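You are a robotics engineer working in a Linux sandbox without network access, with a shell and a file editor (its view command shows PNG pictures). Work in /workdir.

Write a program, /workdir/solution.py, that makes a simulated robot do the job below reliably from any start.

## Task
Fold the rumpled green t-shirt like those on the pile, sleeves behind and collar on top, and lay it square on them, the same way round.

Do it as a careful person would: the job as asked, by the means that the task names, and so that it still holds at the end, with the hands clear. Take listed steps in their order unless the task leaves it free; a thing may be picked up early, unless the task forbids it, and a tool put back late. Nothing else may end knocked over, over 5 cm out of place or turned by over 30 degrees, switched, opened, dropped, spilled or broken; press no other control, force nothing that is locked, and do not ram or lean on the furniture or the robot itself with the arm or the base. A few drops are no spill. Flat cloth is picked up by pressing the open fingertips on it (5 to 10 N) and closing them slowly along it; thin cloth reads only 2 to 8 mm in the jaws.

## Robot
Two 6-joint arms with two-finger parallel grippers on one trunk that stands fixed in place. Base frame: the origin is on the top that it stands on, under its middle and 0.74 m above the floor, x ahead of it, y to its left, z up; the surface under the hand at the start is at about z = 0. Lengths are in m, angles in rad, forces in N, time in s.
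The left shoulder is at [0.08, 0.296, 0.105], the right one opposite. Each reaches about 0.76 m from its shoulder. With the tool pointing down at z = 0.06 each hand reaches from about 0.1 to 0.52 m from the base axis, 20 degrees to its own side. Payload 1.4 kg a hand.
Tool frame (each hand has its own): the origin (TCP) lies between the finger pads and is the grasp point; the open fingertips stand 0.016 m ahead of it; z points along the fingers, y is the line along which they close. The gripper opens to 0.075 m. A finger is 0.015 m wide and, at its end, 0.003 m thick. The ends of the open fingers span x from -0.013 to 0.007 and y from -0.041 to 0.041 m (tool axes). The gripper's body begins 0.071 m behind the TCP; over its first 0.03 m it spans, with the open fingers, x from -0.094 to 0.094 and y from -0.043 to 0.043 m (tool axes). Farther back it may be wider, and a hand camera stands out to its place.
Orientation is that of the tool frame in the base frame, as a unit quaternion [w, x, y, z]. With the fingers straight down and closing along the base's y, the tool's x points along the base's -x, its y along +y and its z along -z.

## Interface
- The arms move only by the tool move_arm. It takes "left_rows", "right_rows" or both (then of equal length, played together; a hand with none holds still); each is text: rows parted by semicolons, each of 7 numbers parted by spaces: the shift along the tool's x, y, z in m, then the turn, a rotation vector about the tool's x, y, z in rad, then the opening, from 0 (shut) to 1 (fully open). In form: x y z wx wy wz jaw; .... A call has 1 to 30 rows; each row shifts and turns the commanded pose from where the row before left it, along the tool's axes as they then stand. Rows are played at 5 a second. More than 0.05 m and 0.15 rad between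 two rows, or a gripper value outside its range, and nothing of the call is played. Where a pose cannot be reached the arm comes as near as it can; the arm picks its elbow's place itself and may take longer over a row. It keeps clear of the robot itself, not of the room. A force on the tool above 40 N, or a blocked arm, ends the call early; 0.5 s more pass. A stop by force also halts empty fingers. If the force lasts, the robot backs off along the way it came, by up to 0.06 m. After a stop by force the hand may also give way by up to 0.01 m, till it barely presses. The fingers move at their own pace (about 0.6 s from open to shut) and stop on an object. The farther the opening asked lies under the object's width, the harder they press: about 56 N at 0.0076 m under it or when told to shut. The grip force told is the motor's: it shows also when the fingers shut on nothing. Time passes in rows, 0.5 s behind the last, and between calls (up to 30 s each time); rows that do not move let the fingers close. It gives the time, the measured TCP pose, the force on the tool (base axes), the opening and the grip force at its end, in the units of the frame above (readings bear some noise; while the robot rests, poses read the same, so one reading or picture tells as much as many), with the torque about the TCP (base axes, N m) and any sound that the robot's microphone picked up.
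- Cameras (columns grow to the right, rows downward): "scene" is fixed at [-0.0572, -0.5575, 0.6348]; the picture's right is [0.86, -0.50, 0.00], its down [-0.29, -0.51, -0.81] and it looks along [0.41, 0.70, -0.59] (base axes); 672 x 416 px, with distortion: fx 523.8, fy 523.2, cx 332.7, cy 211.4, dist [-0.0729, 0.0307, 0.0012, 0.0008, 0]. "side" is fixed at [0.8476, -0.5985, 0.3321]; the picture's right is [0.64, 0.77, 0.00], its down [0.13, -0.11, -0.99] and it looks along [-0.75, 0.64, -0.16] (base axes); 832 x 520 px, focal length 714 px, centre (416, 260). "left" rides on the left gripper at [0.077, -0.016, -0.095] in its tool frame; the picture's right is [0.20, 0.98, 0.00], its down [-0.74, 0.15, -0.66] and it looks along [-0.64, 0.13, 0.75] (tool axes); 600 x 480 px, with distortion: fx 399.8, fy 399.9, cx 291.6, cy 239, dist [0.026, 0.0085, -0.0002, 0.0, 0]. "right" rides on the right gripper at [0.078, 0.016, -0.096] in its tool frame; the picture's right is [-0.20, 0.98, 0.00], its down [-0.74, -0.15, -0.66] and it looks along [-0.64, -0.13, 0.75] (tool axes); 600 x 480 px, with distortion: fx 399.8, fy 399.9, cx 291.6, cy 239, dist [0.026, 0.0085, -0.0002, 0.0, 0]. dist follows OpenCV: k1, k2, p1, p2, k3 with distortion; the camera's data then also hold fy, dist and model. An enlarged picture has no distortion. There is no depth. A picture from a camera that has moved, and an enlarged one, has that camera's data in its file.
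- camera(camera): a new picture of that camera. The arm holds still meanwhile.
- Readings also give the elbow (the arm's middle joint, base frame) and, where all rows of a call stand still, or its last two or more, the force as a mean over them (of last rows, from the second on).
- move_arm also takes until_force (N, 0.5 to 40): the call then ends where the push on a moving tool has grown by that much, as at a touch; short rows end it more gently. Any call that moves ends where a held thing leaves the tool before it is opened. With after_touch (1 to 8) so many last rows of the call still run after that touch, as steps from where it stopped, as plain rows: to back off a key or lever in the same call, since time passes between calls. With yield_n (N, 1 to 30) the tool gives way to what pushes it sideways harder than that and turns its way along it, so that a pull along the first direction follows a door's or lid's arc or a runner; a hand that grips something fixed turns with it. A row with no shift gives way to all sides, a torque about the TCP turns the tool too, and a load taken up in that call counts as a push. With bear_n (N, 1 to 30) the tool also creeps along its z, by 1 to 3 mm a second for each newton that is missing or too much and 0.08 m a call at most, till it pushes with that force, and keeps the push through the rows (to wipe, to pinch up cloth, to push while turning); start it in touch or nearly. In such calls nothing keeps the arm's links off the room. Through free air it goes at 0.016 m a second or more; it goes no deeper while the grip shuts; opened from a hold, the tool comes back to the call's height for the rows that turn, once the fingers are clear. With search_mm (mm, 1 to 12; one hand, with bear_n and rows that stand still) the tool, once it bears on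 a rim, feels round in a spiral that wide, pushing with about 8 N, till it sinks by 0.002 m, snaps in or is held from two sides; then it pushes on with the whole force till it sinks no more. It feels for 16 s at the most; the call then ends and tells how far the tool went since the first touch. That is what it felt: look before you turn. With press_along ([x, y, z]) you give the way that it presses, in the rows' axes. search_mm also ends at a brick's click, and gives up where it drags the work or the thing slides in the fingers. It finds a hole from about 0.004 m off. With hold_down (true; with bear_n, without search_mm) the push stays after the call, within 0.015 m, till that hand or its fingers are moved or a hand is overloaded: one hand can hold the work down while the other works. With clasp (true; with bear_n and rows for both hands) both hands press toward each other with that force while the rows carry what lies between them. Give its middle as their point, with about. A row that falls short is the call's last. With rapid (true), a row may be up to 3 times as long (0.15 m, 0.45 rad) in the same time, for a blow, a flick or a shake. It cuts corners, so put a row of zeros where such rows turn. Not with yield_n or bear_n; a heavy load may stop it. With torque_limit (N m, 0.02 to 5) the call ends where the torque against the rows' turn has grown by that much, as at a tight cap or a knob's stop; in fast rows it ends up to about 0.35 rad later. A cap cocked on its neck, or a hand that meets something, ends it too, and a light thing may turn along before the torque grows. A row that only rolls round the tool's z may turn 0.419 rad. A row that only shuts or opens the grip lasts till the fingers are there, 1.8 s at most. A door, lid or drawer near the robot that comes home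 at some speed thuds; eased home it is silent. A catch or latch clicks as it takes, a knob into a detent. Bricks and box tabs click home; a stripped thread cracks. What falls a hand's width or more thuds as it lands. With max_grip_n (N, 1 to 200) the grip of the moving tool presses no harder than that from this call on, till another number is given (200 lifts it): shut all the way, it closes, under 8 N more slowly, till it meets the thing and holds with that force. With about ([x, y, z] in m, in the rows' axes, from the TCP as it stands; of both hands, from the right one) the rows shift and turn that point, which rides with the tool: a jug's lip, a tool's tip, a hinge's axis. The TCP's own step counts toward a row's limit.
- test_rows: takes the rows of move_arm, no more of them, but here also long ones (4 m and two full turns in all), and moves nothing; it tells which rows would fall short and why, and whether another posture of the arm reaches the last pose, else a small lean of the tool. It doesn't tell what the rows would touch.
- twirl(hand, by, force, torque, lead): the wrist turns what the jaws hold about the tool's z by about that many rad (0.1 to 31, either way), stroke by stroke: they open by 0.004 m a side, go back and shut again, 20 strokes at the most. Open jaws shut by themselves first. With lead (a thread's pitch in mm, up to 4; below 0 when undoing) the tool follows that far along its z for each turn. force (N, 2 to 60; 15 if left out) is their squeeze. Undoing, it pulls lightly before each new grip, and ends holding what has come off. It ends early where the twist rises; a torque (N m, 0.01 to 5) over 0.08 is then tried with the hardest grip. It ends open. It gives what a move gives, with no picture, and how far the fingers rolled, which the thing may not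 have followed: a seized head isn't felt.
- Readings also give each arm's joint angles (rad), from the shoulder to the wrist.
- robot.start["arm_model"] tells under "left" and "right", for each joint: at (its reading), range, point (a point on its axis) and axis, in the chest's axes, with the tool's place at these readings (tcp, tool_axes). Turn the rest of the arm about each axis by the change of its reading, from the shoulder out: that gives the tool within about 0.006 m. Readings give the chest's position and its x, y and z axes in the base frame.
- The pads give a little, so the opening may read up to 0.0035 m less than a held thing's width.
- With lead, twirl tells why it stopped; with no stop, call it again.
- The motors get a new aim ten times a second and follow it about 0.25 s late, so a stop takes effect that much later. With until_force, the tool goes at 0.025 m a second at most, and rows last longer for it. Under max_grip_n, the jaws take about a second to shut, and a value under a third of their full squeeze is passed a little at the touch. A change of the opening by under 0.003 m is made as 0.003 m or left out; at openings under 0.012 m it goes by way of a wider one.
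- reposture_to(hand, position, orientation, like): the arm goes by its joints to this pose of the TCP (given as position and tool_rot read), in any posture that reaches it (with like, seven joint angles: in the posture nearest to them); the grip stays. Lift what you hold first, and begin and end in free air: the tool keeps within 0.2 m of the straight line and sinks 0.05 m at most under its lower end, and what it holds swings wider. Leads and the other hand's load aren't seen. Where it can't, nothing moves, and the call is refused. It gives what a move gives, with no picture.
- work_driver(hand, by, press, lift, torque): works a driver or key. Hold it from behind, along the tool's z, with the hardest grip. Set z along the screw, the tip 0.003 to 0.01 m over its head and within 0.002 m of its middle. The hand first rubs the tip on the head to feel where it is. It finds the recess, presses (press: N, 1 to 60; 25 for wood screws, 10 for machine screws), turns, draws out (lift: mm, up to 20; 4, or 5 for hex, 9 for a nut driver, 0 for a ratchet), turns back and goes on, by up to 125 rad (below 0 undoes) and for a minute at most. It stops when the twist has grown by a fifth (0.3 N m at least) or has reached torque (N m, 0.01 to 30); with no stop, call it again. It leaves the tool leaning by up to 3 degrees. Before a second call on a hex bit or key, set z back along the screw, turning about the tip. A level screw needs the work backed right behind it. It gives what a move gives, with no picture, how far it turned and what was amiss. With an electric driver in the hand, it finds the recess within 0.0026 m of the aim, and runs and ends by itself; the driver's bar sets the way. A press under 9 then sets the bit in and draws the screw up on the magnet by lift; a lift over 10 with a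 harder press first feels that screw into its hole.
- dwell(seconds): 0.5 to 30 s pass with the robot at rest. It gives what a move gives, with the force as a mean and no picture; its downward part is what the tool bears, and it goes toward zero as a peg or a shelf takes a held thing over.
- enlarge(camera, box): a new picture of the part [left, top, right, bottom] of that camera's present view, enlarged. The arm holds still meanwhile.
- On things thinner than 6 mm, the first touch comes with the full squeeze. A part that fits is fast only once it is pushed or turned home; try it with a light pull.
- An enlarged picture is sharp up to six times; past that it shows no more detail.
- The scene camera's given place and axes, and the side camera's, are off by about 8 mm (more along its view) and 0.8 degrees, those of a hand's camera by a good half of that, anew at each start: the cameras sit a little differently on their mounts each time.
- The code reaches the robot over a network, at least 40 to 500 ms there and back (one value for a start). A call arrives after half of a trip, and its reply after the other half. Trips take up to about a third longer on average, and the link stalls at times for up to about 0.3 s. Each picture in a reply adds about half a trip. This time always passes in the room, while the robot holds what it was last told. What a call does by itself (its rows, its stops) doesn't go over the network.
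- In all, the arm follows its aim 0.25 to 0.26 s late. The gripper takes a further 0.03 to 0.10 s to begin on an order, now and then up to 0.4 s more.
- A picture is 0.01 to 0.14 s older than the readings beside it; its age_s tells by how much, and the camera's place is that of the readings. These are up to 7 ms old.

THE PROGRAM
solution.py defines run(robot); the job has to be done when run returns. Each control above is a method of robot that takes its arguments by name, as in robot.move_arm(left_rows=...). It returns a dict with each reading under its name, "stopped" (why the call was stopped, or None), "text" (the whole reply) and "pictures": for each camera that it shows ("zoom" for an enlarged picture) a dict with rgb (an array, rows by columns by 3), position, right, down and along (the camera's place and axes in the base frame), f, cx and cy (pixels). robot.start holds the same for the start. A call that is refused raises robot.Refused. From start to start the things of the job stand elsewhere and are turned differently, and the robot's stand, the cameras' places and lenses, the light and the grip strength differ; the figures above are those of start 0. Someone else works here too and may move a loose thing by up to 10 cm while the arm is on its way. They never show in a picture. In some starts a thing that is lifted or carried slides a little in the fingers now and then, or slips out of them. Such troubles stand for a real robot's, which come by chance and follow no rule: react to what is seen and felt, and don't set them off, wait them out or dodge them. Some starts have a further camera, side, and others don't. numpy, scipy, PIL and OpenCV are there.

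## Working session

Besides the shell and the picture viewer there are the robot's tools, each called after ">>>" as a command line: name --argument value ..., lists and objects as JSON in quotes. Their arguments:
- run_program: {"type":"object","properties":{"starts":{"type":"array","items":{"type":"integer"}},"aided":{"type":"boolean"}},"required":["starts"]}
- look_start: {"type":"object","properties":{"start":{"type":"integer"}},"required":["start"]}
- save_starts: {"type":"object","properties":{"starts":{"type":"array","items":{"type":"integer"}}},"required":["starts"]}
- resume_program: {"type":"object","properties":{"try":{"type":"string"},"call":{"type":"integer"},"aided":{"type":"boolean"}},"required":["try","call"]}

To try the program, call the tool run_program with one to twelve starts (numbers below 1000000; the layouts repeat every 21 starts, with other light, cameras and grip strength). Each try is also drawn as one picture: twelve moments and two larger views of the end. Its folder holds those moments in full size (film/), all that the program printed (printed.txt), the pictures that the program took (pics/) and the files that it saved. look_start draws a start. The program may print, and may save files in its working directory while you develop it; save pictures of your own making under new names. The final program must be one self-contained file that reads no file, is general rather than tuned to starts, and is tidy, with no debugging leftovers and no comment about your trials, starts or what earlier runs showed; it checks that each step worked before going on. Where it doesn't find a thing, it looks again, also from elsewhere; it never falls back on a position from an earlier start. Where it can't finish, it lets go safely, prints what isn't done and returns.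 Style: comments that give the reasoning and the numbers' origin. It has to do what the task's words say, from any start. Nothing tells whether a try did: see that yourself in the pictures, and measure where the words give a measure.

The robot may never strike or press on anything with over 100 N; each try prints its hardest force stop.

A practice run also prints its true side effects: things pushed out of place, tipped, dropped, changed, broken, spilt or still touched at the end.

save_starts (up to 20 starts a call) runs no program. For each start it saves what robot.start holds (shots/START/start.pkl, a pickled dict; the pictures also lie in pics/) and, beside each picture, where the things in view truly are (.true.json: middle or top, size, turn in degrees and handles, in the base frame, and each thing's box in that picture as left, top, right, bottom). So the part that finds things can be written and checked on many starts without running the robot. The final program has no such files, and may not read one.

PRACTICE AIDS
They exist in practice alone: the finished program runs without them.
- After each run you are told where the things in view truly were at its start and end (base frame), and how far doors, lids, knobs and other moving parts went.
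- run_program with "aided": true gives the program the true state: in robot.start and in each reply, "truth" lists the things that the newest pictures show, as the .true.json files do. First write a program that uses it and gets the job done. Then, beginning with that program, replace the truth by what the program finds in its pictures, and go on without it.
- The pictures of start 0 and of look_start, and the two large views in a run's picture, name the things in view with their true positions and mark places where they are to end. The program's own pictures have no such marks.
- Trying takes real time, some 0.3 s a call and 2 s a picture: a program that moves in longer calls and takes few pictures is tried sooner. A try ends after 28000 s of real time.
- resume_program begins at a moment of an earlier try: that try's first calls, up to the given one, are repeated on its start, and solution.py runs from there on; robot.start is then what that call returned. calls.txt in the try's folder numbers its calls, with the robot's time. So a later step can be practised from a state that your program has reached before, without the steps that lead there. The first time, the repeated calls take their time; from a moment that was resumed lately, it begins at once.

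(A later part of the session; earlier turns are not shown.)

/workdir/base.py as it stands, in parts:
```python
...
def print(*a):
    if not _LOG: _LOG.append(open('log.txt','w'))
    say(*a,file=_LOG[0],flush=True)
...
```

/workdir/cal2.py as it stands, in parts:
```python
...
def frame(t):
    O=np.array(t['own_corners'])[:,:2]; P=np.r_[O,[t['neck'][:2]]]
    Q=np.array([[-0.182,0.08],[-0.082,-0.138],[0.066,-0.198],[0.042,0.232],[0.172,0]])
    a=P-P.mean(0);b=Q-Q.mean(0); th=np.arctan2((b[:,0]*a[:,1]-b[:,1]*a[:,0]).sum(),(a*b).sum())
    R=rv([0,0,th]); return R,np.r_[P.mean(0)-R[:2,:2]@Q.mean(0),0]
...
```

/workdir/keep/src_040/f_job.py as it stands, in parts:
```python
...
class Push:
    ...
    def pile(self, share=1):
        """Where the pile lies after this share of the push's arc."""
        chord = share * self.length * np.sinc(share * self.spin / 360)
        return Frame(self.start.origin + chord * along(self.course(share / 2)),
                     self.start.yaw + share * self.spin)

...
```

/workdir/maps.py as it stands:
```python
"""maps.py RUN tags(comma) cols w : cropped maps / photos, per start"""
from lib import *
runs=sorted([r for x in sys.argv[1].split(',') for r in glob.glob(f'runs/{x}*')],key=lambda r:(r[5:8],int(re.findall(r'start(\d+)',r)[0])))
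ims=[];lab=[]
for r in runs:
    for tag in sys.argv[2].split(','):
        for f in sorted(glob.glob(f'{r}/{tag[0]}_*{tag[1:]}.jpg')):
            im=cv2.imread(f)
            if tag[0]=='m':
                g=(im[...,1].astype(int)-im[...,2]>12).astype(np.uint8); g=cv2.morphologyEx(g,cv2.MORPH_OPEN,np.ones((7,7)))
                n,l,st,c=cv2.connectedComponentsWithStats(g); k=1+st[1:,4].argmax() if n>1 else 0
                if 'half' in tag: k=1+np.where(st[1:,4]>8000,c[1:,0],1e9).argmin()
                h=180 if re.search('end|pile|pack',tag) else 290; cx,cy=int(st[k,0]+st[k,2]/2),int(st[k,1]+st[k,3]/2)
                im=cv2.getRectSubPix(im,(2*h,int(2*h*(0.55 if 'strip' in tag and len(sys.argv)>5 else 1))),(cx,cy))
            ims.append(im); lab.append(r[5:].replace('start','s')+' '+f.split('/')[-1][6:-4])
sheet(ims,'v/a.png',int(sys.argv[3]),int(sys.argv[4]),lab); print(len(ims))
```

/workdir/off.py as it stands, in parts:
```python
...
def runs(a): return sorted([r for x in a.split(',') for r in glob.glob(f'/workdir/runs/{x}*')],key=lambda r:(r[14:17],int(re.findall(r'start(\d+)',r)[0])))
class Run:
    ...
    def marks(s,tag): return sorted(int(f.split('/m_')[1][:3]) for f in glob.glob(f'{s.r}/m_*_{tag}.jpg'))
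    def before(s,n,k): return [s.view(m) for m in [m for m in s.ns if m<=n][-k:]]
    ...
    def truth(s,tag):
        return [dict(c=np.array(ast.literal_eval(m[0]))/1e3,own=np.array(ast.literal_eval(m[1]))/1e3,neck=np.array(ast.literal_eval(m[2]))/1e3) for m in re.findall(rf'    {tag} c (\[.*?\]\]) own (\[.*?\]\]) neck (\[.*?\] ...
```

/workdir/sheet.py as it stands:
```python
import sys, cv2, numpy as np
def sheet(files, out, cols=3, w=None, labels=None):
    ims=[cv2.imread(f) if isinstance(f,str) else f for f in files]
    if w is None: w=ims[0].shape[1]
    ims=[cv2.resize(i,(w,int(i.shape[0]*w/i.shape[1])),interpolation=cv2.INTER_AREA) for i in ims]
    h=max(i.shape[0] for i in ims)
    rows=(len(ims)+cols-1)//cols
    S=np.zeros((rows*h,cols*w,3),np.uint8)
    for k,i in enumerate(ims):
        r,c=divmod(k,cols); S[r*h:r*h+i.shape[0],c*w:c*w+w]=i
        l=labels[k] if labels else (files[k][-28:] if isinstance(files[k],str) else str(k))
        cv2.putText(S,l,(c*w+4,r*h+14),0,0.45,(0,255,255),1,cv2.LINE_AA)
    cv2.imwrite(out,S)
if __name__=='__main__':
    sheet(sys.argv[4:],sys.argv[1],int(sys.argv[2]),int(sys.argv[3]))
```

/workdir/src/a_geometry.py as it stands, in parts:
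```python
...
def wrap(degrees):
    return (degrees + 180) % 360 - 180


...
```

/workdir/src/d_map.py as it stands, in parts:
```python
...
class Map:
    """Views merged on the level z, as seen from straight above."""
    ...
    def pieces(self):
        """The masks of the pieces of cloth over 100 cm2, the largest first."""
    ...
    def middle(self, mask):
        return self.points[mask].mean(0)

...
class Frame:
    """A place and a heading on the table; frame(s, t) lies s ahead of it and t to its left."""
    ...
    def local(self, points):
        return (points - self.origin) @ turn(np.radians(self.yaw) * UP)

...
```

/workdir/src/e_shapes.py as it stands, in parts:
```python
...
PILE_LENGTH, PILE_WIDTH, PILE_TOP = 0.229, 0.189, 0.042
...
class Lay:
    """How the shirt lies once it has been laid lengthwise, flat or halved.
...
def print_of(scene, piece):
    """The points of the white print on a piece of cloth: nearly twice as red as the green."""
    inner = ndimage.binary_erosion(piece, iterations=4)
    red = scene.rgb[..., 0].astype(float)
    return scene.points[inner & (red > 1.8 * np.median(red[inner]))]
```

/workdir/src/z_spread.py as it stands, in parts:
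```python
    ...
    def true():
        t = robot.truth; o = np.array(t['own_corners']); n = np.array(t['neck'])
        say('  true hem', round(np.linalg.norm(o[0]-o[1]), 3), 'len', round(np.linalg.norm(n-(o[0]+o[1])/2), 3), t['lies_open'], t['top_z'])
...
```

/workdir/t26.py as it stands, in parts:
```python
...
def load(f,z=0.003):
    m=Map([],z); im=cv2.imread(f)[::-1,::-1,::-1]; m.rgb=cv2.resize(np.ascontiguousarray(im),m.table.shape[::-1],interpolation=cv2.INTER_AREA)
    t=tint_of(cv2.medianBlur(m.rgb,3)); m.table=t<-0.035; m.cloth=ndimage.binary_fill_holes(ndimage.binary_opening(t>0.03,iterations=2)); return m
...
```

View /workdir/v/a.png

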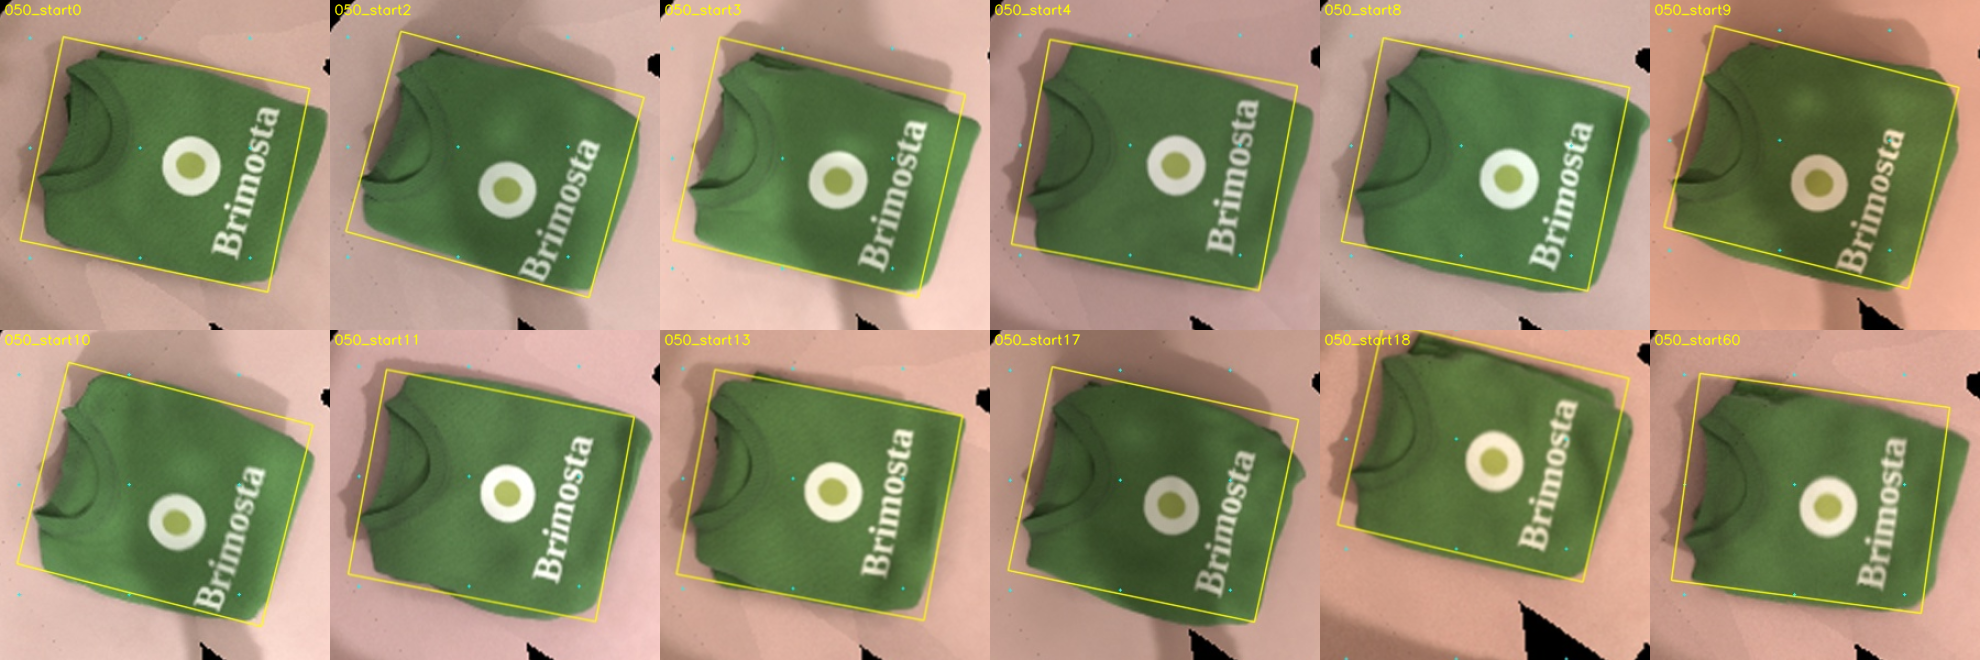

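```bash
cd /workdir && cat off.py; cat lib.py | head -40; grep -h "^lay\|pinch miss" runs/050_start0/log.txt; python maps.py 050 mhalve 6 330
```

```text
"""offline rebuild of a dev run's views"""
import pickle,glob,json,re,ast,os,sys,numpy as np,cv2
G={}; exec(open('/workdir/solution.py').read(),G); globals().update({k:v for k,v in G.items() if not k.startswith('__')})
G['log']=G['say']=lambda *a:None
def runs(a): return sorted([r for x in a.split(',') for r in glob.glob(f'/workdir/runs/{x}*')],key=lambda r:(r[14:17],int(re.findall(r'start(\d+)',r)[0])))
class Run:
    def __init__(s,r):
        s.r=r; s.name=r.split('/')[-1]; D=pickle.load(open(sorted(glob.glob(r+'/state_*.pkl'))[0],'rb')); s.arms={}
        for h in HANDS: a=s.arms[h]=Arm.__new__(Arm); a.__dict__.update(D['arms'][h])
        s.read=pickle.load(open(r+'/readings.pkl','rb')); s.log=open(r+'/log.txt').read(); s.ns=sorted(s.read)
        s.files=dict(zip(s.ns,[f for f in sorted(glob.glob(r+'/pics/*.json')) if re.search(r'_(left|right)\.json',f) and '/000_' not in f]))
    def view(s,n):
        f=s.files[n]; p=json.load(open(f)); p['rgb']=cv2.imread(f[:-4]+'png')[...,::-1].copy(); h,q=s.read[n]; assert h in f
        return View(s.arms[h],q,p)
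    def marks(s,tag): return sorted(int(f.split('/m_')[1][:3]) for f in glob.glob(f'{s.r}/m_*_{tag}.jpg'))
    def before(s,n,k): return [s.view(m) for m in [m for m in s.ns if m<=n][-k:]]
    def after(s,n,k): return [s.view(m) for m in [m for m in s.ns if m>n][:k]]
    def truth(s,tag):
        return [dict(c=np.array(ast.literal_eval(m[0]))/1e3,own=np.array(ast.literal_eval(m[1]))/1e3,neck=np.array(ast.literal_eval(m[2]))/1e3) for m in re.findall(rf'    {tag} c (\[.*?\]\]) own (\[.*?\]\]) neck (\[.*?\])',s.log)]
for _f in ('a_geometry','b_motion','c_vision','d_map'): exec(open(f'/workdir/src/{_f}.py').read())
import glob,pickle,sys,re
from sheet import sheet
   pinch miss {'left': array([-3.,  0.,  7.]), 'right': array([ 0., -3.,  4.])}
lay [ 0.269 -0.155  0.   ] 78.0 0.0051 0.424 [np.float64(0.404), np.float64(0.42), np.float64(0.415), np.float64(0.417), np.float64(0.406)]
lay [ 0.269 -0.155  0.   ] 78.0 0.0051 0.424 [np.float64(0.404), np.float64(0.42), np.float64(0.415), np.float64(0.417), np.float64(0.406)]
   pinch miss {'left': array([-1., -3., 10.]), 'right': array([-3.,  3.,  7.])}
lay [ 0.344 -0.04   0.   ] 74.0 0.0058 0.226 [np.float64(0.206), np.float64(0.226), np.float64(0.217), np.float64(0.227), np.float64(0.213)]
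lay [ 0.344 -0.04   0.   ] 74.0 0.0058 0.226 [np.float64(0.206), np.float64(0.226), np.float64(0.217), np.float64(0.227), np.float64(0.213)]
lay [ 0.344 -0.04   0.   ] 74.0 0.0058 0.226 [np.float64(0.206), np.float64(0.226), np.float64(0.217), np.float64(0.227), np.float64(0.213)]
   pinch miss {'left': array([2., 5., 5.]), 'right': array([ 2., -3.,  7.])}
12
```

View /workdir/v/a.png

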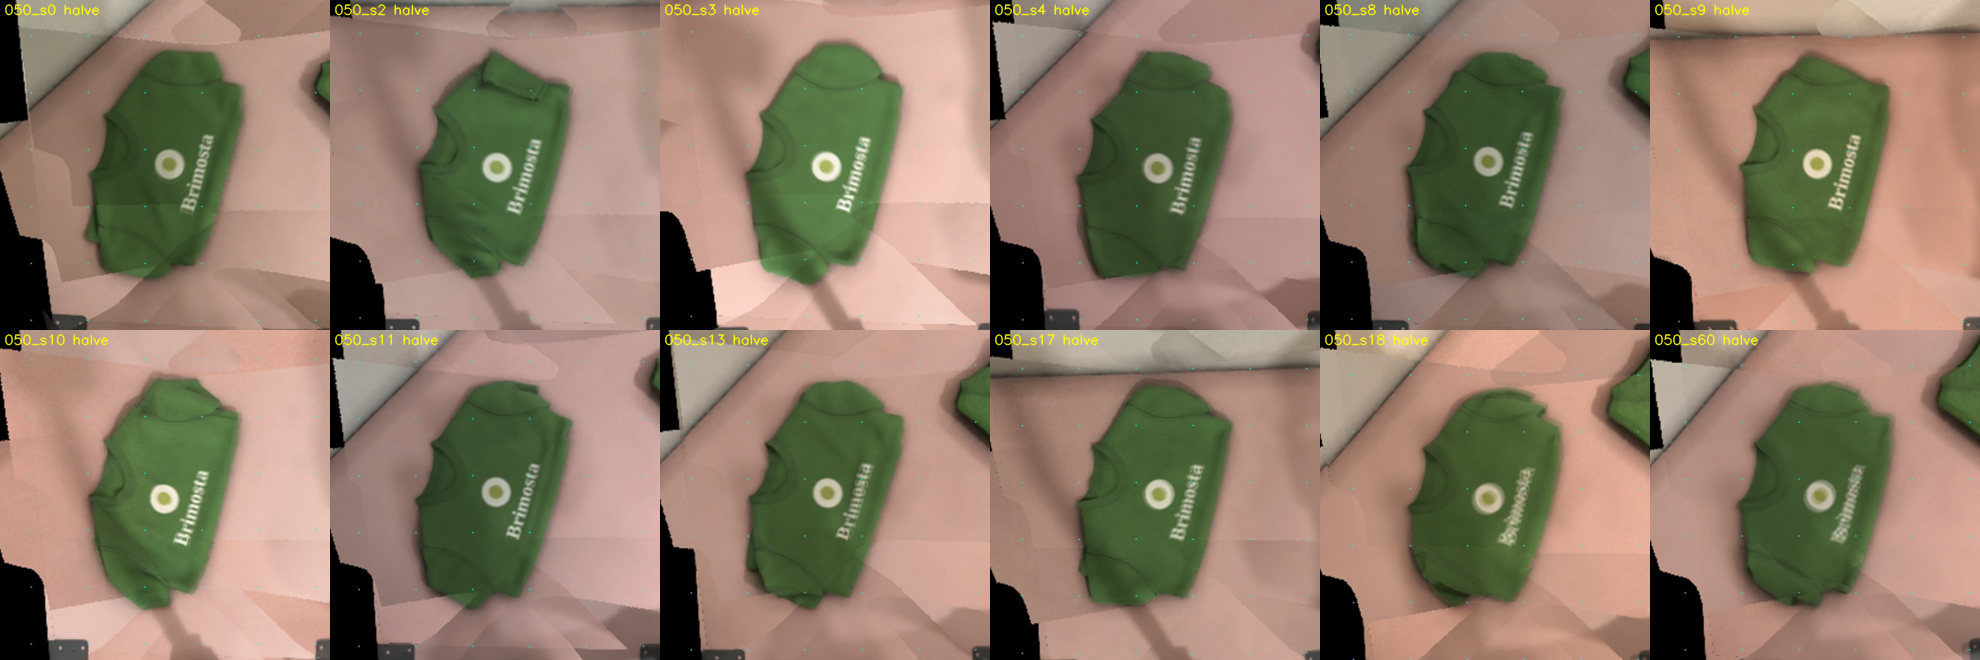

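```bash
cd /workdir && cat > t46.py <<'E'
from off import *
def textdir(F,P):
    L=F.local(P); T=L[L[:,0]<L[:,0].mean()+0.0]; 
    # text = the part within 35 mm of the rear end of the print
    sl=0
    for _ in range(3):
        r=L[:,0]-sl*L[:,1]; T=L[r<np.percentile(r,2)+0.028]; sl=np.polyfit(T[:,1],T[:,0],1)[0]
    D=L[r>np.percentile(r,2)+0.034]
    return -np.degrees(np.arctan(sl)),D.mean(0),(np.percentile(T[:,1],1)+np.percentile(T[:,1],99))/2
for r in runs(sys.argv[1]):
    R=Run(r); 
    try:
        sc=Map(R.before(R.marks('halve')[-1],4)); lay=Lay(sc); P=print_of(sc,sc.pieces()[0]); a,D,tt=textdir(lay.frame,P)
        n=R.marks('stack')[0]; s2=Map(R.before(n,2),PILE_TOP+0.016)
    except Exception as e: print(R.name,e); continue
    K=pickle.load(open(sorted(glob.glob(r+'/state_*.pkl'))[0],'rb'))['kw']['pile']; pile=Frame(*K[1:])
    pc=min(s2.pieces(),key=lambda m:np.linalg.norm(s2.middle(m)-pile.origin)); pc=ndimage.binary_fill_holes(ndimage.binary_closing(pc,iterations=10))
    a2,D2,tt2=textdir(pile,print_of(s2,pc))
    m=re.findall(r'    pat c .* neck (\[.*?\]) .* pile (\[.*?\])',R.log)[-1]; nk=np.array(ast.literal_eval(m[0]))/1e3; x,y,yw=ast.literal_eval(m[1]); PF=Frame((x/1e3,y/1e3),yw+90)
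    tn=lay.frame.local(R.truth('halve')[-1]['neck'])
    print(f"{R.name:12} halved: neck {lay.neck*1e3:4.0f} true {tn[1]*1e3:4.0f} print {lay.frame.local(P)[:,1].mean()*1e3:4.0f} disc {D[1]*1e3:4.0f} text {tt*1e3:4.0f} dir {a:5.1f} | stack: neck {PF.local(nk)[1]*1e3:4.0f} ({pile.local(nk)[1]*1e3:4.0f}) disc {D2[1]*1e3:4.0f} text {tt2*1e3:4.0f} dir {a2:5.1f} | pile yaw err {wrap(pile.yaw-PF.yaw):4.1f} {(PF.local(pile.origin)*1e3).round()[:2]}", re.findall(r'pinch miss (.*)',R.log)[-1].replace('array',''))
E
python t46.py 050,046
```

```text
Traceback (most recent call last):
  File "/workdir/t46.py", line 11, in <module>
    R=Run(r);
  File "/workdir/off.py", line 8, in __init__
    s.r=r; s.name=r.split('/')[-1]; D=pickle.load(open(sorted(glob.glob(r+'/state_*.pkl'))[0],'rb')); s.arms={}
                                                       ~~~~~~~~~~~~~~~~~~~~~~~~~~~~~~~~~~~^^^
IndexError: list index out of range
```

```bash
cd /workdir && sed -i 's/^    R=Run(r); $/    if not glob.glob(r+"\/state_*"): continue\n    R=Run(r)/' t46.py && python t46.py 050,046
```

```text
046_start1   halved: neck   -4 true   -3 print   -4 disc   -7 text   -5 dir  -2.1 | stack: neck   -4 (  -6) disc    6 text    7 dir  -2.9 | pile yaw err -0.8 [-2.  3.] {'left': ([-0., -1.,  2.]), 'right': ([2., 4., 8.])}
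046_start2   halved: neck    2 true    5 print    5 disc    5 text    7 dir  -1.9 | stack: neck    0 (   7) disc   -7 text   -8 dir   0.1 | pile yaw err  0.5 [ 0. -8.] {'left': ([ 2., -1.,  2.]), 'right': ([3., 6., 5.])}
046_start3   halved: neck   -8 true  -16 print   12 disc   11 text   13 dir  -5.0 | stack: neck   -8 ( -14) disc   16 text   16 dir  -4.7 | pile yaw err  0.5 [-1.  4.] {'left': ([-0., -3.,  5.]), 'right': ([1., 3., 5.])}Traceback (most recent call last):
  File "/workdir/t46.py", line 20, in <module>
    m=re.findall(r'    pat c .* neck (\[.*?\]) .* pile (\[.*?\])',R.log)[-1]; nk=np.array(ast.literal_eval(m[0]))/1e3; x,y,yw=ast.literal_eval(m[1]); PF=Frame((x/1e3,y/1e3),yw+90)
      ~~~~~~~~~~~~~~~~~~~~~~~~~~~~~~~~~~~~~~~~~~~~~~~~~~~~~~~~~~~~~~~~~~^^^^
IndexError: list index out of range
```

```bash
cd /workdir && sed -i 's/^    R=Run(r)$/    R=Run(r)\n    if "    pat c" not in R.log: continue/' t46.py && python t46.py 050,046
```

```text
046_start1   halved: neck   -4 true   -3 print   -4 disc   -7 text   -5 dir  -2.1 | stack: neck   -4 (  -6) disc    6 text    7 dir  -2.9 | pile yaw err -0.8 [-2.  3.] {'left': ([-0., -1.,  2.]), 'right': ([2., 4., 8.])}
046_start2   halved: neck    2 true    5 print    5 disc    5 text    7 dir  -1.9 | stack: neck    0 (   7) disc   -7 text   -8 dir   0.1 | pile yaw err  0.5 [ 0. -8.] {'left': ([ 2., -1.,  2.]), 'right': ([3., 6., 5.])}
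046_start3   halved: neck   -8 true  -16 print   12 disc   11 text   13 dir  -5.0 | stack: neck   -8 ( -14) disc   16 text   16 dir  -4.7 | pile yaw err  0.5 [-1.  4.] {'left': ([-0., -3.,  5.]), 'right': ([1., 3., 5.])}
046_start5   halved: neck    6 true   25 print    3 disc    1 text    1 dir   0.0 | stack: neck  -17 (   4) disc   -3 text   -0 dir  -6.9 | pile yaw err -1.3 [  2. -18.] {'right': ([3., 4., 6.])}
046_start9   halved: neck  -12 true    3 print   -8 disc  -11 text   -9 dir  -2.6 | stack: neck   23 (  34) disc   13 text   12 dir   4.1 | pile yaw err  0.5 [  8. -12.] {'left': ([-1., -1.,  3.]), 'right': ([3., 5., 6.])}
046_start10  halved: neck   28 true   36 print    2 disc    3 text   -2 dir   4.2 | stack: neck    5 (  15) disc  -17 text  -16 dir   6.2 | pile yaw err  0.7 [  3. -11.] {'left': ([ 3., -2.,  4.]), 'right': ([2., 4., 7.])}
046_start11  halved: neck    2 true   10 print    7 disc    4 text    6 dir  -2.6 | stack: neck   -6 (   5) disc    9 text   12 dir  -5.1 | pile yaw err -0.7 [  1. -10.] {'right': ([ 1., -1.,  2.])}
046_start13  halved: neck    4 true    7 print    6 disc    2 text    2 dir  -1.0 | stack: neck   -9 (   7) disc   -6 text   -8 dir   0.5 | pile yaw err -1.7 [ 12. -13.] {'left': ([ 1., -2.,  6.]), 'right': ([3., 4., 7.])}
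046_start17  halved: neck   -4 true  -10 print    4 disc    0 text    2 dir  -1.3 | stack: neck   -2 (   1) disc    4 text    2 dir  -0.7 | pile yaw err  1.1 [16. -5.] {'left': ([ 0., -2.,  2.]), 'right': ([2., 6., 6.])}
046_start18  halved: neck   -8 true  -17 print   12 disc    7 text   11 dir  -2.0 | stack: neck    1 (   7) disc   15 text   18 dir  -3.4 | pile yaw err  3.8 [ 25. -11.] {'left': ([0., 1., 7.]), 'right': ([1., 2., 6.])}
050_start0   halved: neck    6 true   18 print   -2 disc   -3 text   -3 dir  -0.2 | stack: neck  -17 ( -13) disc   -4 text   -1 dir  -5.6 | pile yaw err -3.9 [-21.   4.] {'left': ([2., 5., 5.]), 'right': ([ 2., -3.,  7.])}
050_start2   halved: neck  -12 true   -8 print    9 disc    7 text    9 dir  -3.3 | stack: neck   -6 (   2) disc   19 text   18 dir  -6.3 | pile yaw err -0.3 [ 1. -7.] {'left': ([0., 4., 4.]), 'right': ([ 3., -0.,  4.])}
050_start3   halved: neck    2 true   -6 print   13 disc   11 text   11 dir  -3.7 | stack: neck   -6 ( -10) disc    8 text    9 dir  -4.8 | pile yaw err  0.9 [-2.  3.] {'left': ([-1.,  4.,  5.]), 'right': ([ 2., -1.,  5.])}
050_start4   halved: neck    6 true   29 print    3 disc    2 text    0 dir   1.7 | stack: neck    0 (  23) disc   -3 text   -3 dir  -1.1 | pile yaw err -0.6 [ -2. -21.] {'left': ([1., 3., 6.]), 'right': ([4., 3., 8.])}
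050_start8   halved: neck   -8 true   -2 print   -1 disc   -3 text   -2 dir  -2.1 | stack: neck   -4 (  -4) disc    9 text   13 dir  -4.1 | pile yaw err -1.5 [-4.  3.] {'left': ([1., 4., 4.]), 'right': ([3., 1., 5.])}
050_start9   halved: neck  -16 true  -13 print    2 disc   -1 text    1 dir  -3.8 | stack: neck    5 (  16) disc   21 text   24 dir  -4.1 | pile yaw err  0.9 [  8. -13.] {'left': ([1., 3., 4.]), 'right': ([ 2., -3.,  5.])}
050_start10  halved: neck   -2 true    5 print   18 disc   16 text   18 dir  -3.0 | stack: neck   -5 (   5) disc   21 text   22 dir  -4.8 | pile yaw err  0.5 [  3. -11.] {'left': ([2., 2., 6.]), 'right': ([3., 1., 6.])}
050_start11  halved: neck    0 true   10 print    0 disc   -3 text   -2 dir  -1.0 | stack: neck  -14 (  -1) disc   -4 text   -1 dir  -4.2 | pile yaw err -0.7 [  2. -12.] {'left': ([1., 3., 6.]), 'right': ([ 2., -0.,  4.])}
050_start13  halved: neck    4 true    4 print    1 disc    1 text    0 dir  -1.1 | stack: neck  -21 (  -0) disc   -5 text   -5 dir  -2.1 | pile yaw err -0.5 [  8. -19.] {'left': ([2., 4., 5.]), 'right': ([ 2., -0.,  7.])}
050_start17  halved: neck   -4 true  -10 print   -2 disc   -5 text   -3 dir  -3.0 | stack: neck   -4 (  -3) disc    7 text   11 dir  -3.0 | pile yaw err  1.9 [17. -4.] {'left': ([1., 5., 3.]), 'right': ([ 2., -1.,  5.])}
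050_start18  halved: neck   -2 true  -14 print    2 disc   -3 text   -1 dir  -1.4 | stack: neck   -7 (  -2) disc    6 text    6 dir  -0.9 | pile yaw err  3.1 [ 26. -10.] {'left': ([-2.,  2.,  8.]), 'right': ([5., 3., 6.])}
050_start60  halved: neck    2 true  -12 print    8 disc    3 text    7 dir  -2.1 | stack: neck   -1 (   6) disc    3 text   -0 dir  -0.4 | pile yaw err  0.9 [19. -8.] {'left': ([1., 5., 7.]), 'right': ([ 2., -0.,  5.])}
```

```bash
cd /workdir && python -c "
import json;d=json.load(open('shots/2/pics/000_scene.true.json'));print(json.dumps(d)[:2500])"; ls runs/050_start13 runs/050_start13/film | head -80; ls runs/050_start13/pics | tail -5
```

```text
{"time_s": 0.0, "things": [{"name": "green t-shirt", "centre": [0.291, -0.058, 0.009], "corners": [[0.437, 0.132, 0.003], [0.174, 0.104, 0.002], [0.234, -0.262, 0.003], [0.449, -0.165, 0.007]], "top_z": 0.051, "own_corners": [[0.174, 0.104, 0.002], [0.151, -0.135, 0.002], [0.247, -0.262, 0.002], [0.444, 0.121, 0.003]], "lies_open": 0.63, "neck": [0.44, -0.145, 0.002], "box": [292, 203, 499, 383]}, {"name": "folded green t-shirt", "centre": [0.248, -0.467, 0.031], "size": [0.189, 0.229, 0.021], "yaw": -89.0, "tilt": 0, "foot_top_z": [0.021, 0.042], "box": [560, 389, 647, 428]}, {"name": "folded green t-shirt", "centre": [0.259, -0.474, 0.01], "size": [0.189, 0.229, 0.021], "yaw": -91.0, "tilt": 0, "foot_top_z": [-0.002, 0.022]}]}
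runs/050_start13:
calls.txt
film
film.png
log.txt
m_059_spread.jpg
m_081_halve.jpg
m_085_pile.jpg
m_097_pile.jpg
m_111_pile.jpg
m_143_stack.jpg
m_167_stack.jpg
p_145_scene_patpic.jpg
pics
printed.txt
readings.pkl
solution.py
state_111.pkl
state_145.pkl

runs/050_start13/film:
00_0s.png
01_23s.png
02_49s.png
03_69s.png
04_88s.png
05_109s.png
06_140s.png
07_168s.png
08_200s.png
09_241s.png
10_291s.png
11_323s.png
177_scene.png
198_right.json
198_right.png
200_right.json
200_right.png
```

View /workdir/runs/050_start13/film.png

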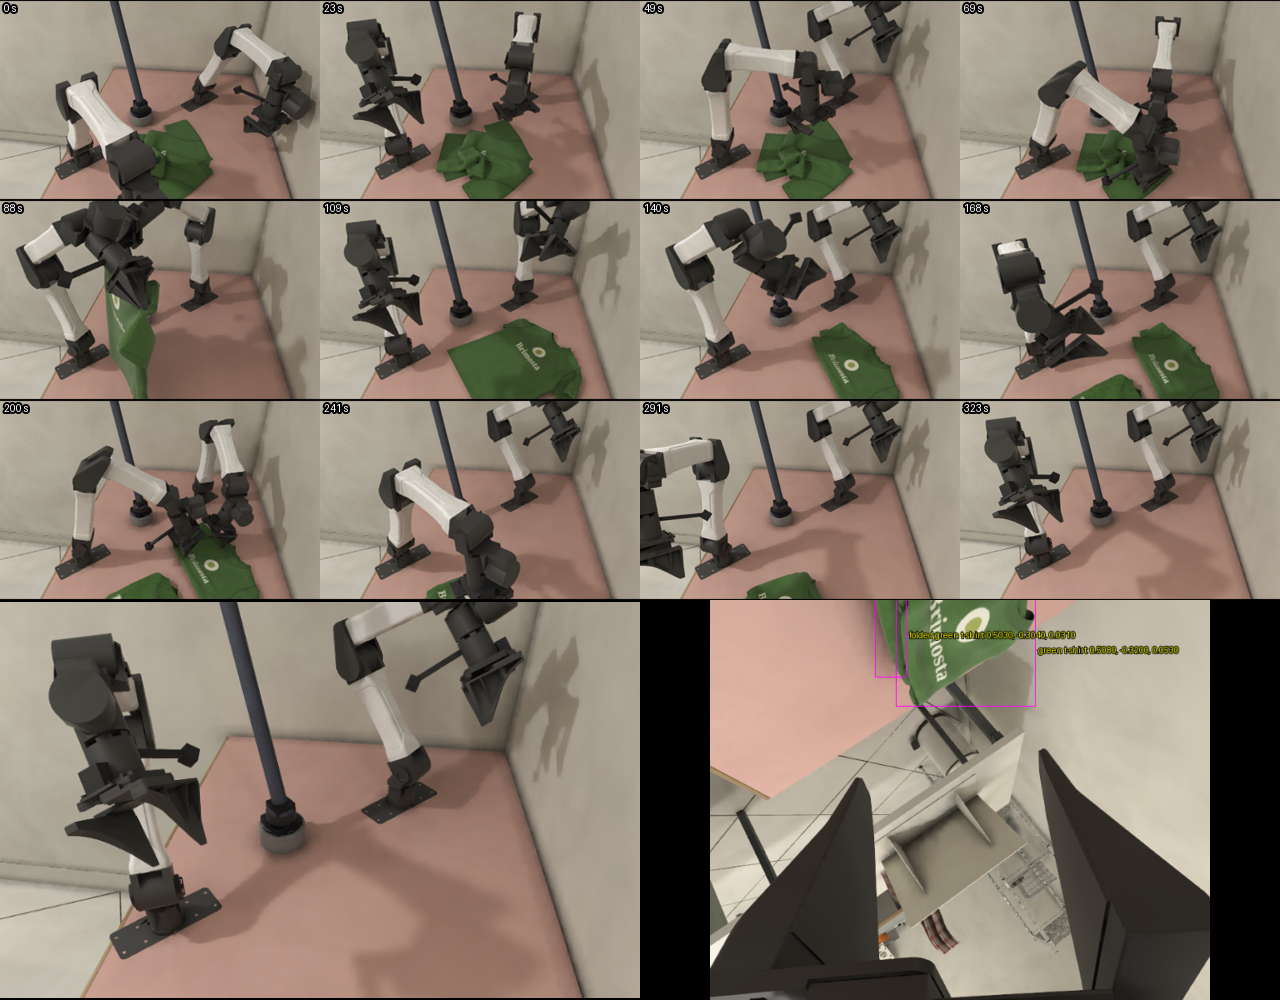

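```bash
cd /workdir && python - <<'E'
import cv2,numpy as np,glob
r='runs/050_start13/'
a=cv2.imread(r+'pics/198_right.png'); b=cv2.imread(r+'pics/200_right.png'); c=cv2.imread(r+'m_167_stack.jpg'); d=cv2.imread(r+'m_085_pile.jpg')
f=lambda x:cv2.resize(x,(int(x.shape[1]*480/x.shape[0]),480))
cv2.imwrite('v/a.png',np.vstack([np.hstack([f(a),f(b)]),cv2.resize(np.hstack([f(c),f(d)]),(1200,416))]))
E
```

```text
(no output)
```

View /workdir/v/a.png

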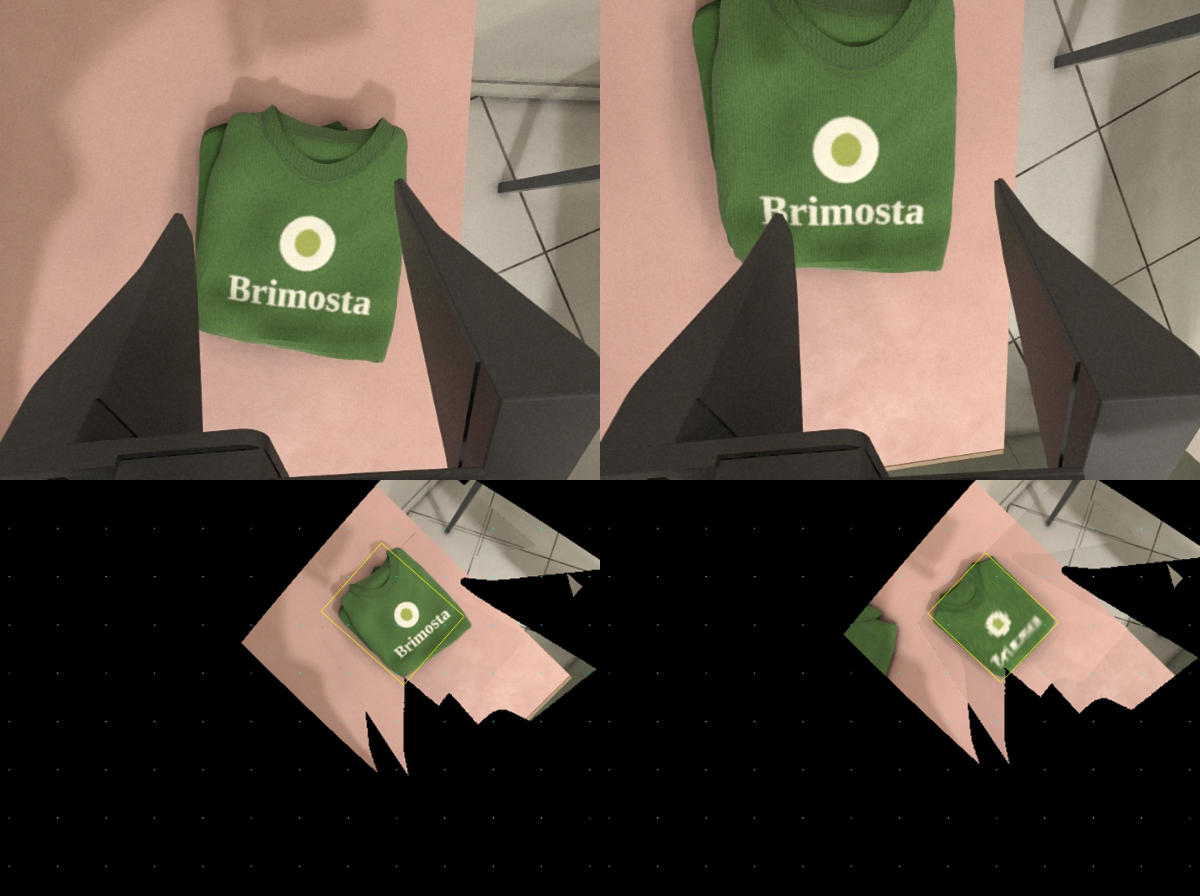

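```bash
cd /workdir && grep -h "again\|Not done" runs/0[345]*/printed.txt | sed 's/[0-9.]\+/N/g' | sort | uniq -c | sort -rn | head -20; grep -l "been moved\|slipped\|left the tool" runs/0[345]*/printed.txt; grep -h "^confirmed" runs/0[45]*/log.txt | wc -l; ls -d runs/0[45]* | wc -l; for d in runs/0[45]*; do n=$(grep -c "^confirmed" $d/log.txt); [ "$n" -gt 1 ] && echo $d $n; done
```

```text
      6 A step has to be done again: the fingers did not come to rest where they should
      5 A step has to be done again: the fingers did not get hold of the cloth
      4 A step has to be done again: stopped in row N (left hand): the held thing left the tool; the commanded pose is now the measured one
      3 Not done: the pile is not back in its place: no push brings it nearer
      2 Not done: the shirt is not folded neatly on the pile: it overhangs the pile
      1 Not done: the shirt is not folded neatly on the pile: stopped in row N (left hand): the arm was blocked; the commanded pose is now the measured one
      1 Not done: the shirt is not folded neatly on the pile: it will not lie smooth
      1 Not done: the shirt is not folded neatly on the pile: it could not be laid on the pile
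runs/042_start8/printed.txt
runs/043_start11/printed.txt
runs/048_start11/printed.txt
runs/048_start60/printed.txt
127
128
```

```bash
cd /workdir && for r in 042_start8 043_start11 048_start11 048_start60; do echo == $r; cat runs/$r/printed.txt | cut -c1-200; grep -n -B6 -A3 "left the tool" runs/$r/log.txt | cut -c1-220 | head -24; done
```

```text
== 042_start8
 pile [506, -296, -44.0]
flat 0.0067 0.42
flat 0.0024 0.4
A step has to be done again: stopped in row 16 (left hand): the held thing left the tool; the commanded pose is now the measured one
half 0.0021 0.227
fetched [ 387. -210.] 83  pile [391, -205, -6.0]
fetched [ 379. -221.] 79  pile [384, -217, -9.0]
state 149
stack [ 374. -220.] 77 0.234 0.19  pile [384, -217, -9.0]
over -135 117 -94 103
state 194
plan 3.9 -90 36 145 -37
  table 7 [9, 3, 5, 5, 5, 6, 6, 5]
stack [ 485. -287.] 36 0.235 0.187  pile [490, -281, -48.0]
plan 3.0 -90 36 35 9
  table 6 [10, 7, 1, 0]
stack [ 500. -307.] 48 0.233 0.185  pile [506, -298, -39.0]
home [ 501. -306.] 45
96-[103] 7s t=176.8 n=4 {'bear_n': 8}  | r [437  14   7] F[2 3 5] g30.0/0
97-   pinch miss {'left': array([ 2., -4., 10.]), 'right': array([3., 3., 7.])}
98-[104] 17s t=179.5 n=1 {'max_grip_n': 25}  | l [176  40  10] F[0 3 7] g1.7/34 | r [438  15   7] F[0 1 3] g3.4/29
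99-[105] 6s t=180.3 n=1   | l [171  52  29] F[ 0  1 -4] g1.4/32 | r [431   9  21] F[-2 -3 -3] g3.4/29
100-gaps 0.0014 0.0034
101-[106] 34s t=183.1 n=11   | l [275 232 222] F[ 1 -4  2] g1.4/33 | r [534 168 230] F[-4 -2  0] g2.9/27
102:[107] 92s t=187.6 n=16  stopped in row 16 (left hand): the held thing left the tool; the commanded pose is now the | l [209  16  21] F[0 0 0] g0.0/13 | r [469 -54  15] F[ 0 -1  0] g2.9/27
103-[108] 5s t=188.3 n=1   | r [469 -54  15] F[2 0 1] g2.9/27
104-[109] 5s t=189.5 n=1   | l [212  20  25] F[1 1 0] g74.6/0 | r [470 -44  23] F[-2  0  1] g74.9/0
105-[110] 1s t=190.7 n=3   | l [209  17 120] F[-1  5 -2] g74.6/0 | r [468 -52 108] F[ 0  0 -2] g74.9/0
== 043_start11
 pile [541, -331, -44.0]
flat 0.0062 0.413
flat 0.0069 0.406
flat 0.0055 0.411
A step has to be done again: stopped in row 1 (left hand): the held thing left the tool; the commanded pose is now the measured one
half 0.0064 0.394
half 0.005 0.21
fetched [ 395. -209.] 83  pile [385, -208, -6.0]
fetched [ 381. -225.] 78  pile [372, -223, -10.0]
state 202
stack [ 386. -216.] 76 0.22 0.188  pile [372, -223, -10.0]
over -108 119 -103 94 884 [-49.  -4.  50.]
state 237
plan 4.7 -90 36 205 -39
  table 4 [3, 4, 0, 2, 4, 3, 4, 4, 3, 3]
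stack [ 548. -336.] 26 0.218 0.188  pile [527, -331, -60.0]
home [ 550. -337.] 45
119-[126] 5s t=231.4 n=1   | r [436   5  18] F[ 0  0 -1] g29.7/0
120-[127] 8s t=232.9 n=4 {'bear_n': 8}  | r [437   5  11] F[1 2 0] g29.7/0
121-[128] 9s t=234.3 n=4 {'bear_n': 8}  | r [438   7   6] F[2 2 3] g29.7/0
122-[129] 9s t=235.7 n=4 {'bear_n': 8}  | r [442   9   5] F[2 1 6] g29.7/0
123-   pinch miss {'left': array([ 2., -6., 10.]), 'right': array([-2., -2.,  5.])}
124-[130] 28s t=241.3 n=1 {'max_grip_n': 25}  | l [194  69  10] F[-1  1  8] g0.0/2 | r [443  10   6] F[0 0 4] g2.4/24
125:[131] 5s t=242.3 n=1  stopped in row 1 (left hand): the held thing left the tool; the commanded pose is now the  | l [187  83  27] F[ 0 -2 -2] g0.0/0 | r [436   4  16] F[ 1  2 -1] g2.4/23
126-[132] 5s t=243.1 n=1   | r [436   4  16] F[0 0 0] g2.4/23
127-[133] 6s t=244.3 n=1   | l [187  83  27] F[-1  1  0] g74.5/0 | r [436   4  16] F[0 0 0] g74.5/0
128-[134] 4s t=245.7 n=3   | l [186  83 121] F[ 0  1 -3] g74.5/0 | r [434   2 110] F[6 5 3] g74.5/0
== 048_start11
{'PROBE': True}
hang hem [-78, 140, 53] [-37, -171, 75] neck [23, 7, 409] top 0.448 tips [-24, 429] [-27, 436]
flat 0.0019 0.425 0.283
A step has to be done again: stopped in row 11 (left hand): the held thing left the tool; the commanded pose is now the measured one
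Traceback (most recent call last):
  File "solution.py", line 1300, in attempt
    step(*arguments)
    ~~~~^^^^^^^^^^^^
  File "solution.py", line 1179, in halve
    self.carry(*[held(*point) for point in HALF_PATH[:2]], pace=0.03)
    ~~~~~~~~~~^^^^^^^^^^^^^^^^^^^^^^^^^^^^^^^^^^^^^^^^^^^^^^^^^^^^^^^
  File "solution.py", line 1111, in carry
    self.hands.move(*waypoints, pace=pace)
    ~~~~~~~~~~~~~~~^^^^^^^^^^^^^^^^^^^^^^^
  File "solution.py", line 245, in move
    self.play({h: path[1:] for h, path in paths.items()}, **options)
    ~~~~~~~~~^^^^^^^^^^^^^^^^^^^^^^^^^^^^^^^^^^^^^^^^^^^^^^^^^^^^^^^
  File "solution.py", line 229, in play
    self.call({h: rows[h][first:first + 30] for h in rows}, **options)
    ~~~~~~~~~^^^^^^^^^^^^^^^^^^^^^^^^^^^^^^^^^^^^^^^^^^^^^^^^^^^^^^^^^
  File "solution.py", line 211, in call
    raise Trouble(amiss)
<run_path>.Trouble: stopped in row 11 (left hand): the held thing left the tool; the commanded pose is now the measured one

During handling of the above exception, another exception occurred:

Traceback (most recent call last):
  File "solution.py", line 1409, in run
    J.attempt(J.halve, scene); scene = J.look(); draw(J.hands, scene, 'halve'); half_fault(scene)
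    ~~~~~~~~~^^^^^^^^^^^^^^^^
  File "solution.py", line 1304, in attempt
    self.let_go()
    ~~~~~~~~~~~^^
  File "solution.py", line 1288, in let_go
    hands.move({h: (np.minimum(tip, vec(1, 1, 0.1)), axes)
    ~~~~~~~~~~^^^^^^^^^^^^^^^^^^^^^^^^^^^^^^^^^^^^^^^^^^^^
  File "solution.py", line 245, in move
    self.play({h: path[1:] for h, path in paths.items()}, **options)
    ~~~~~~~~~^^^^^^^^^^^^^^^^^^^^^^^^^^^^^^^^^^^^^^^^^^^^^^^^^^^^^^^
  File "solution.py", line 229, in play
    self.call({h: rows[h][first:first + 30] for h in rows}, **options)
    ~~~~~~~~~^^^^^^^^^^^^^^^^^^^^^^^^^^^^^^^^^^^^^^^^^^^^^^^^^^^^^^^^^
  File "solution.py", line 211, in call
    raise Trouble(amiss)
<run_path>.Trouble: stopped in row 1 (left hand): the held thing left the tool; the commanded pose is now the measured one
62-[72] 8s t=128.7 n=4 {'bear_n': 8}  | r [442  13   5] F[1 2 6] g29.7/0
63-   pinch miss {'left': array([-1., -5., 10.]), 'right': array([-0.,  6.,  5.])}
64-[73] 18s t=131.5 n=1 {'max_grip_n': 25}  | l [185  53  10] F[-1  2  7] g1.8/25 | r [445  15   6] F[ 0 -1  6] g3.5/25
65-shut 0.0018 0.0035
66-[74] 5s t=132.3 n=1   | l [178  64  31] F[ 1  2 -2] g1.8/25 | r [439  10  13] F[ 2  3 -1] g3.5/26
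67-gaps 0.0018 0.0035
68:[75] 22s t=136.0 n=11  stopped in row 11 (left hand): the held thing left the tool; the commanded pose is now the | l [275 230 218] F[0 0 0] g0.0/3 | r [530 167 224] F[0 0 0] g3.5/25
69:[76] 5s t=136.9 n=4  stopped in row 1 (left hand): the held thing left the tool; the commanded pose is now the  | r [528 166 210] F[-4 -4 -3] g3.5/25
== 048_start60
{'PROBE': True}
hang hem [-54, 150, 48] [-85, -153, 70] neck [11, 10, 409] top 0.435 tips [-23, 426] [-31, 432]
flat 0.0036 0.414 0.272
A step has to be done again: stopped in row 9 (left hand): the held thing left the tool; the commanded pose is now the measured one
67-[74] 8s t=128.3 n=4 {'bear_n': 8}  | r [433  22   8] F[1 1 6] g30.0/0
68-   pinch miss {'left': array([-1., -4., 12.]), 'right': array([1., 5., 8.])}
69-[75] 14s t=130.6 n=1 {'max_grip_n': 25}  | l [174  58  12] F[-1  2  8] g1.9/31 | r [436  24   8] F[ 0 -1  5] g3.4/27
70-shut 0.0019 0.0034
71-[76] 5s t=131.4 n=1   | l [169  71  30] F[ 0  1 -2] g1.7/31 | r [428  19  20] F[ 2  1 -2] g3.4/28
72-gaps 0.0017 0.0034
73:[77] 16s t=134.4 n=11  stopped in row 9 (left hand): the held thing left the tool; the commanded pose is now the  | l [256 179 197] F[-1  0 -1] g0.0/11 | r [518 113 200] F[0 0 0] g3.1/26
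74-[78] 6s t=135.6 n=3   | r [520 114 113] F[2 3 2] g3.1/26
75-[79] 5s t=136.8 n=1   | l [256 179 197] F[ 0 -2  0] g74.4/0 | r [518 113 108] F[ 0 -1  0] g74.6/0
76-[80] 4s t=137.9 n=3   | r [519 114 189] F[-2  0 -2] g74.6/0
```

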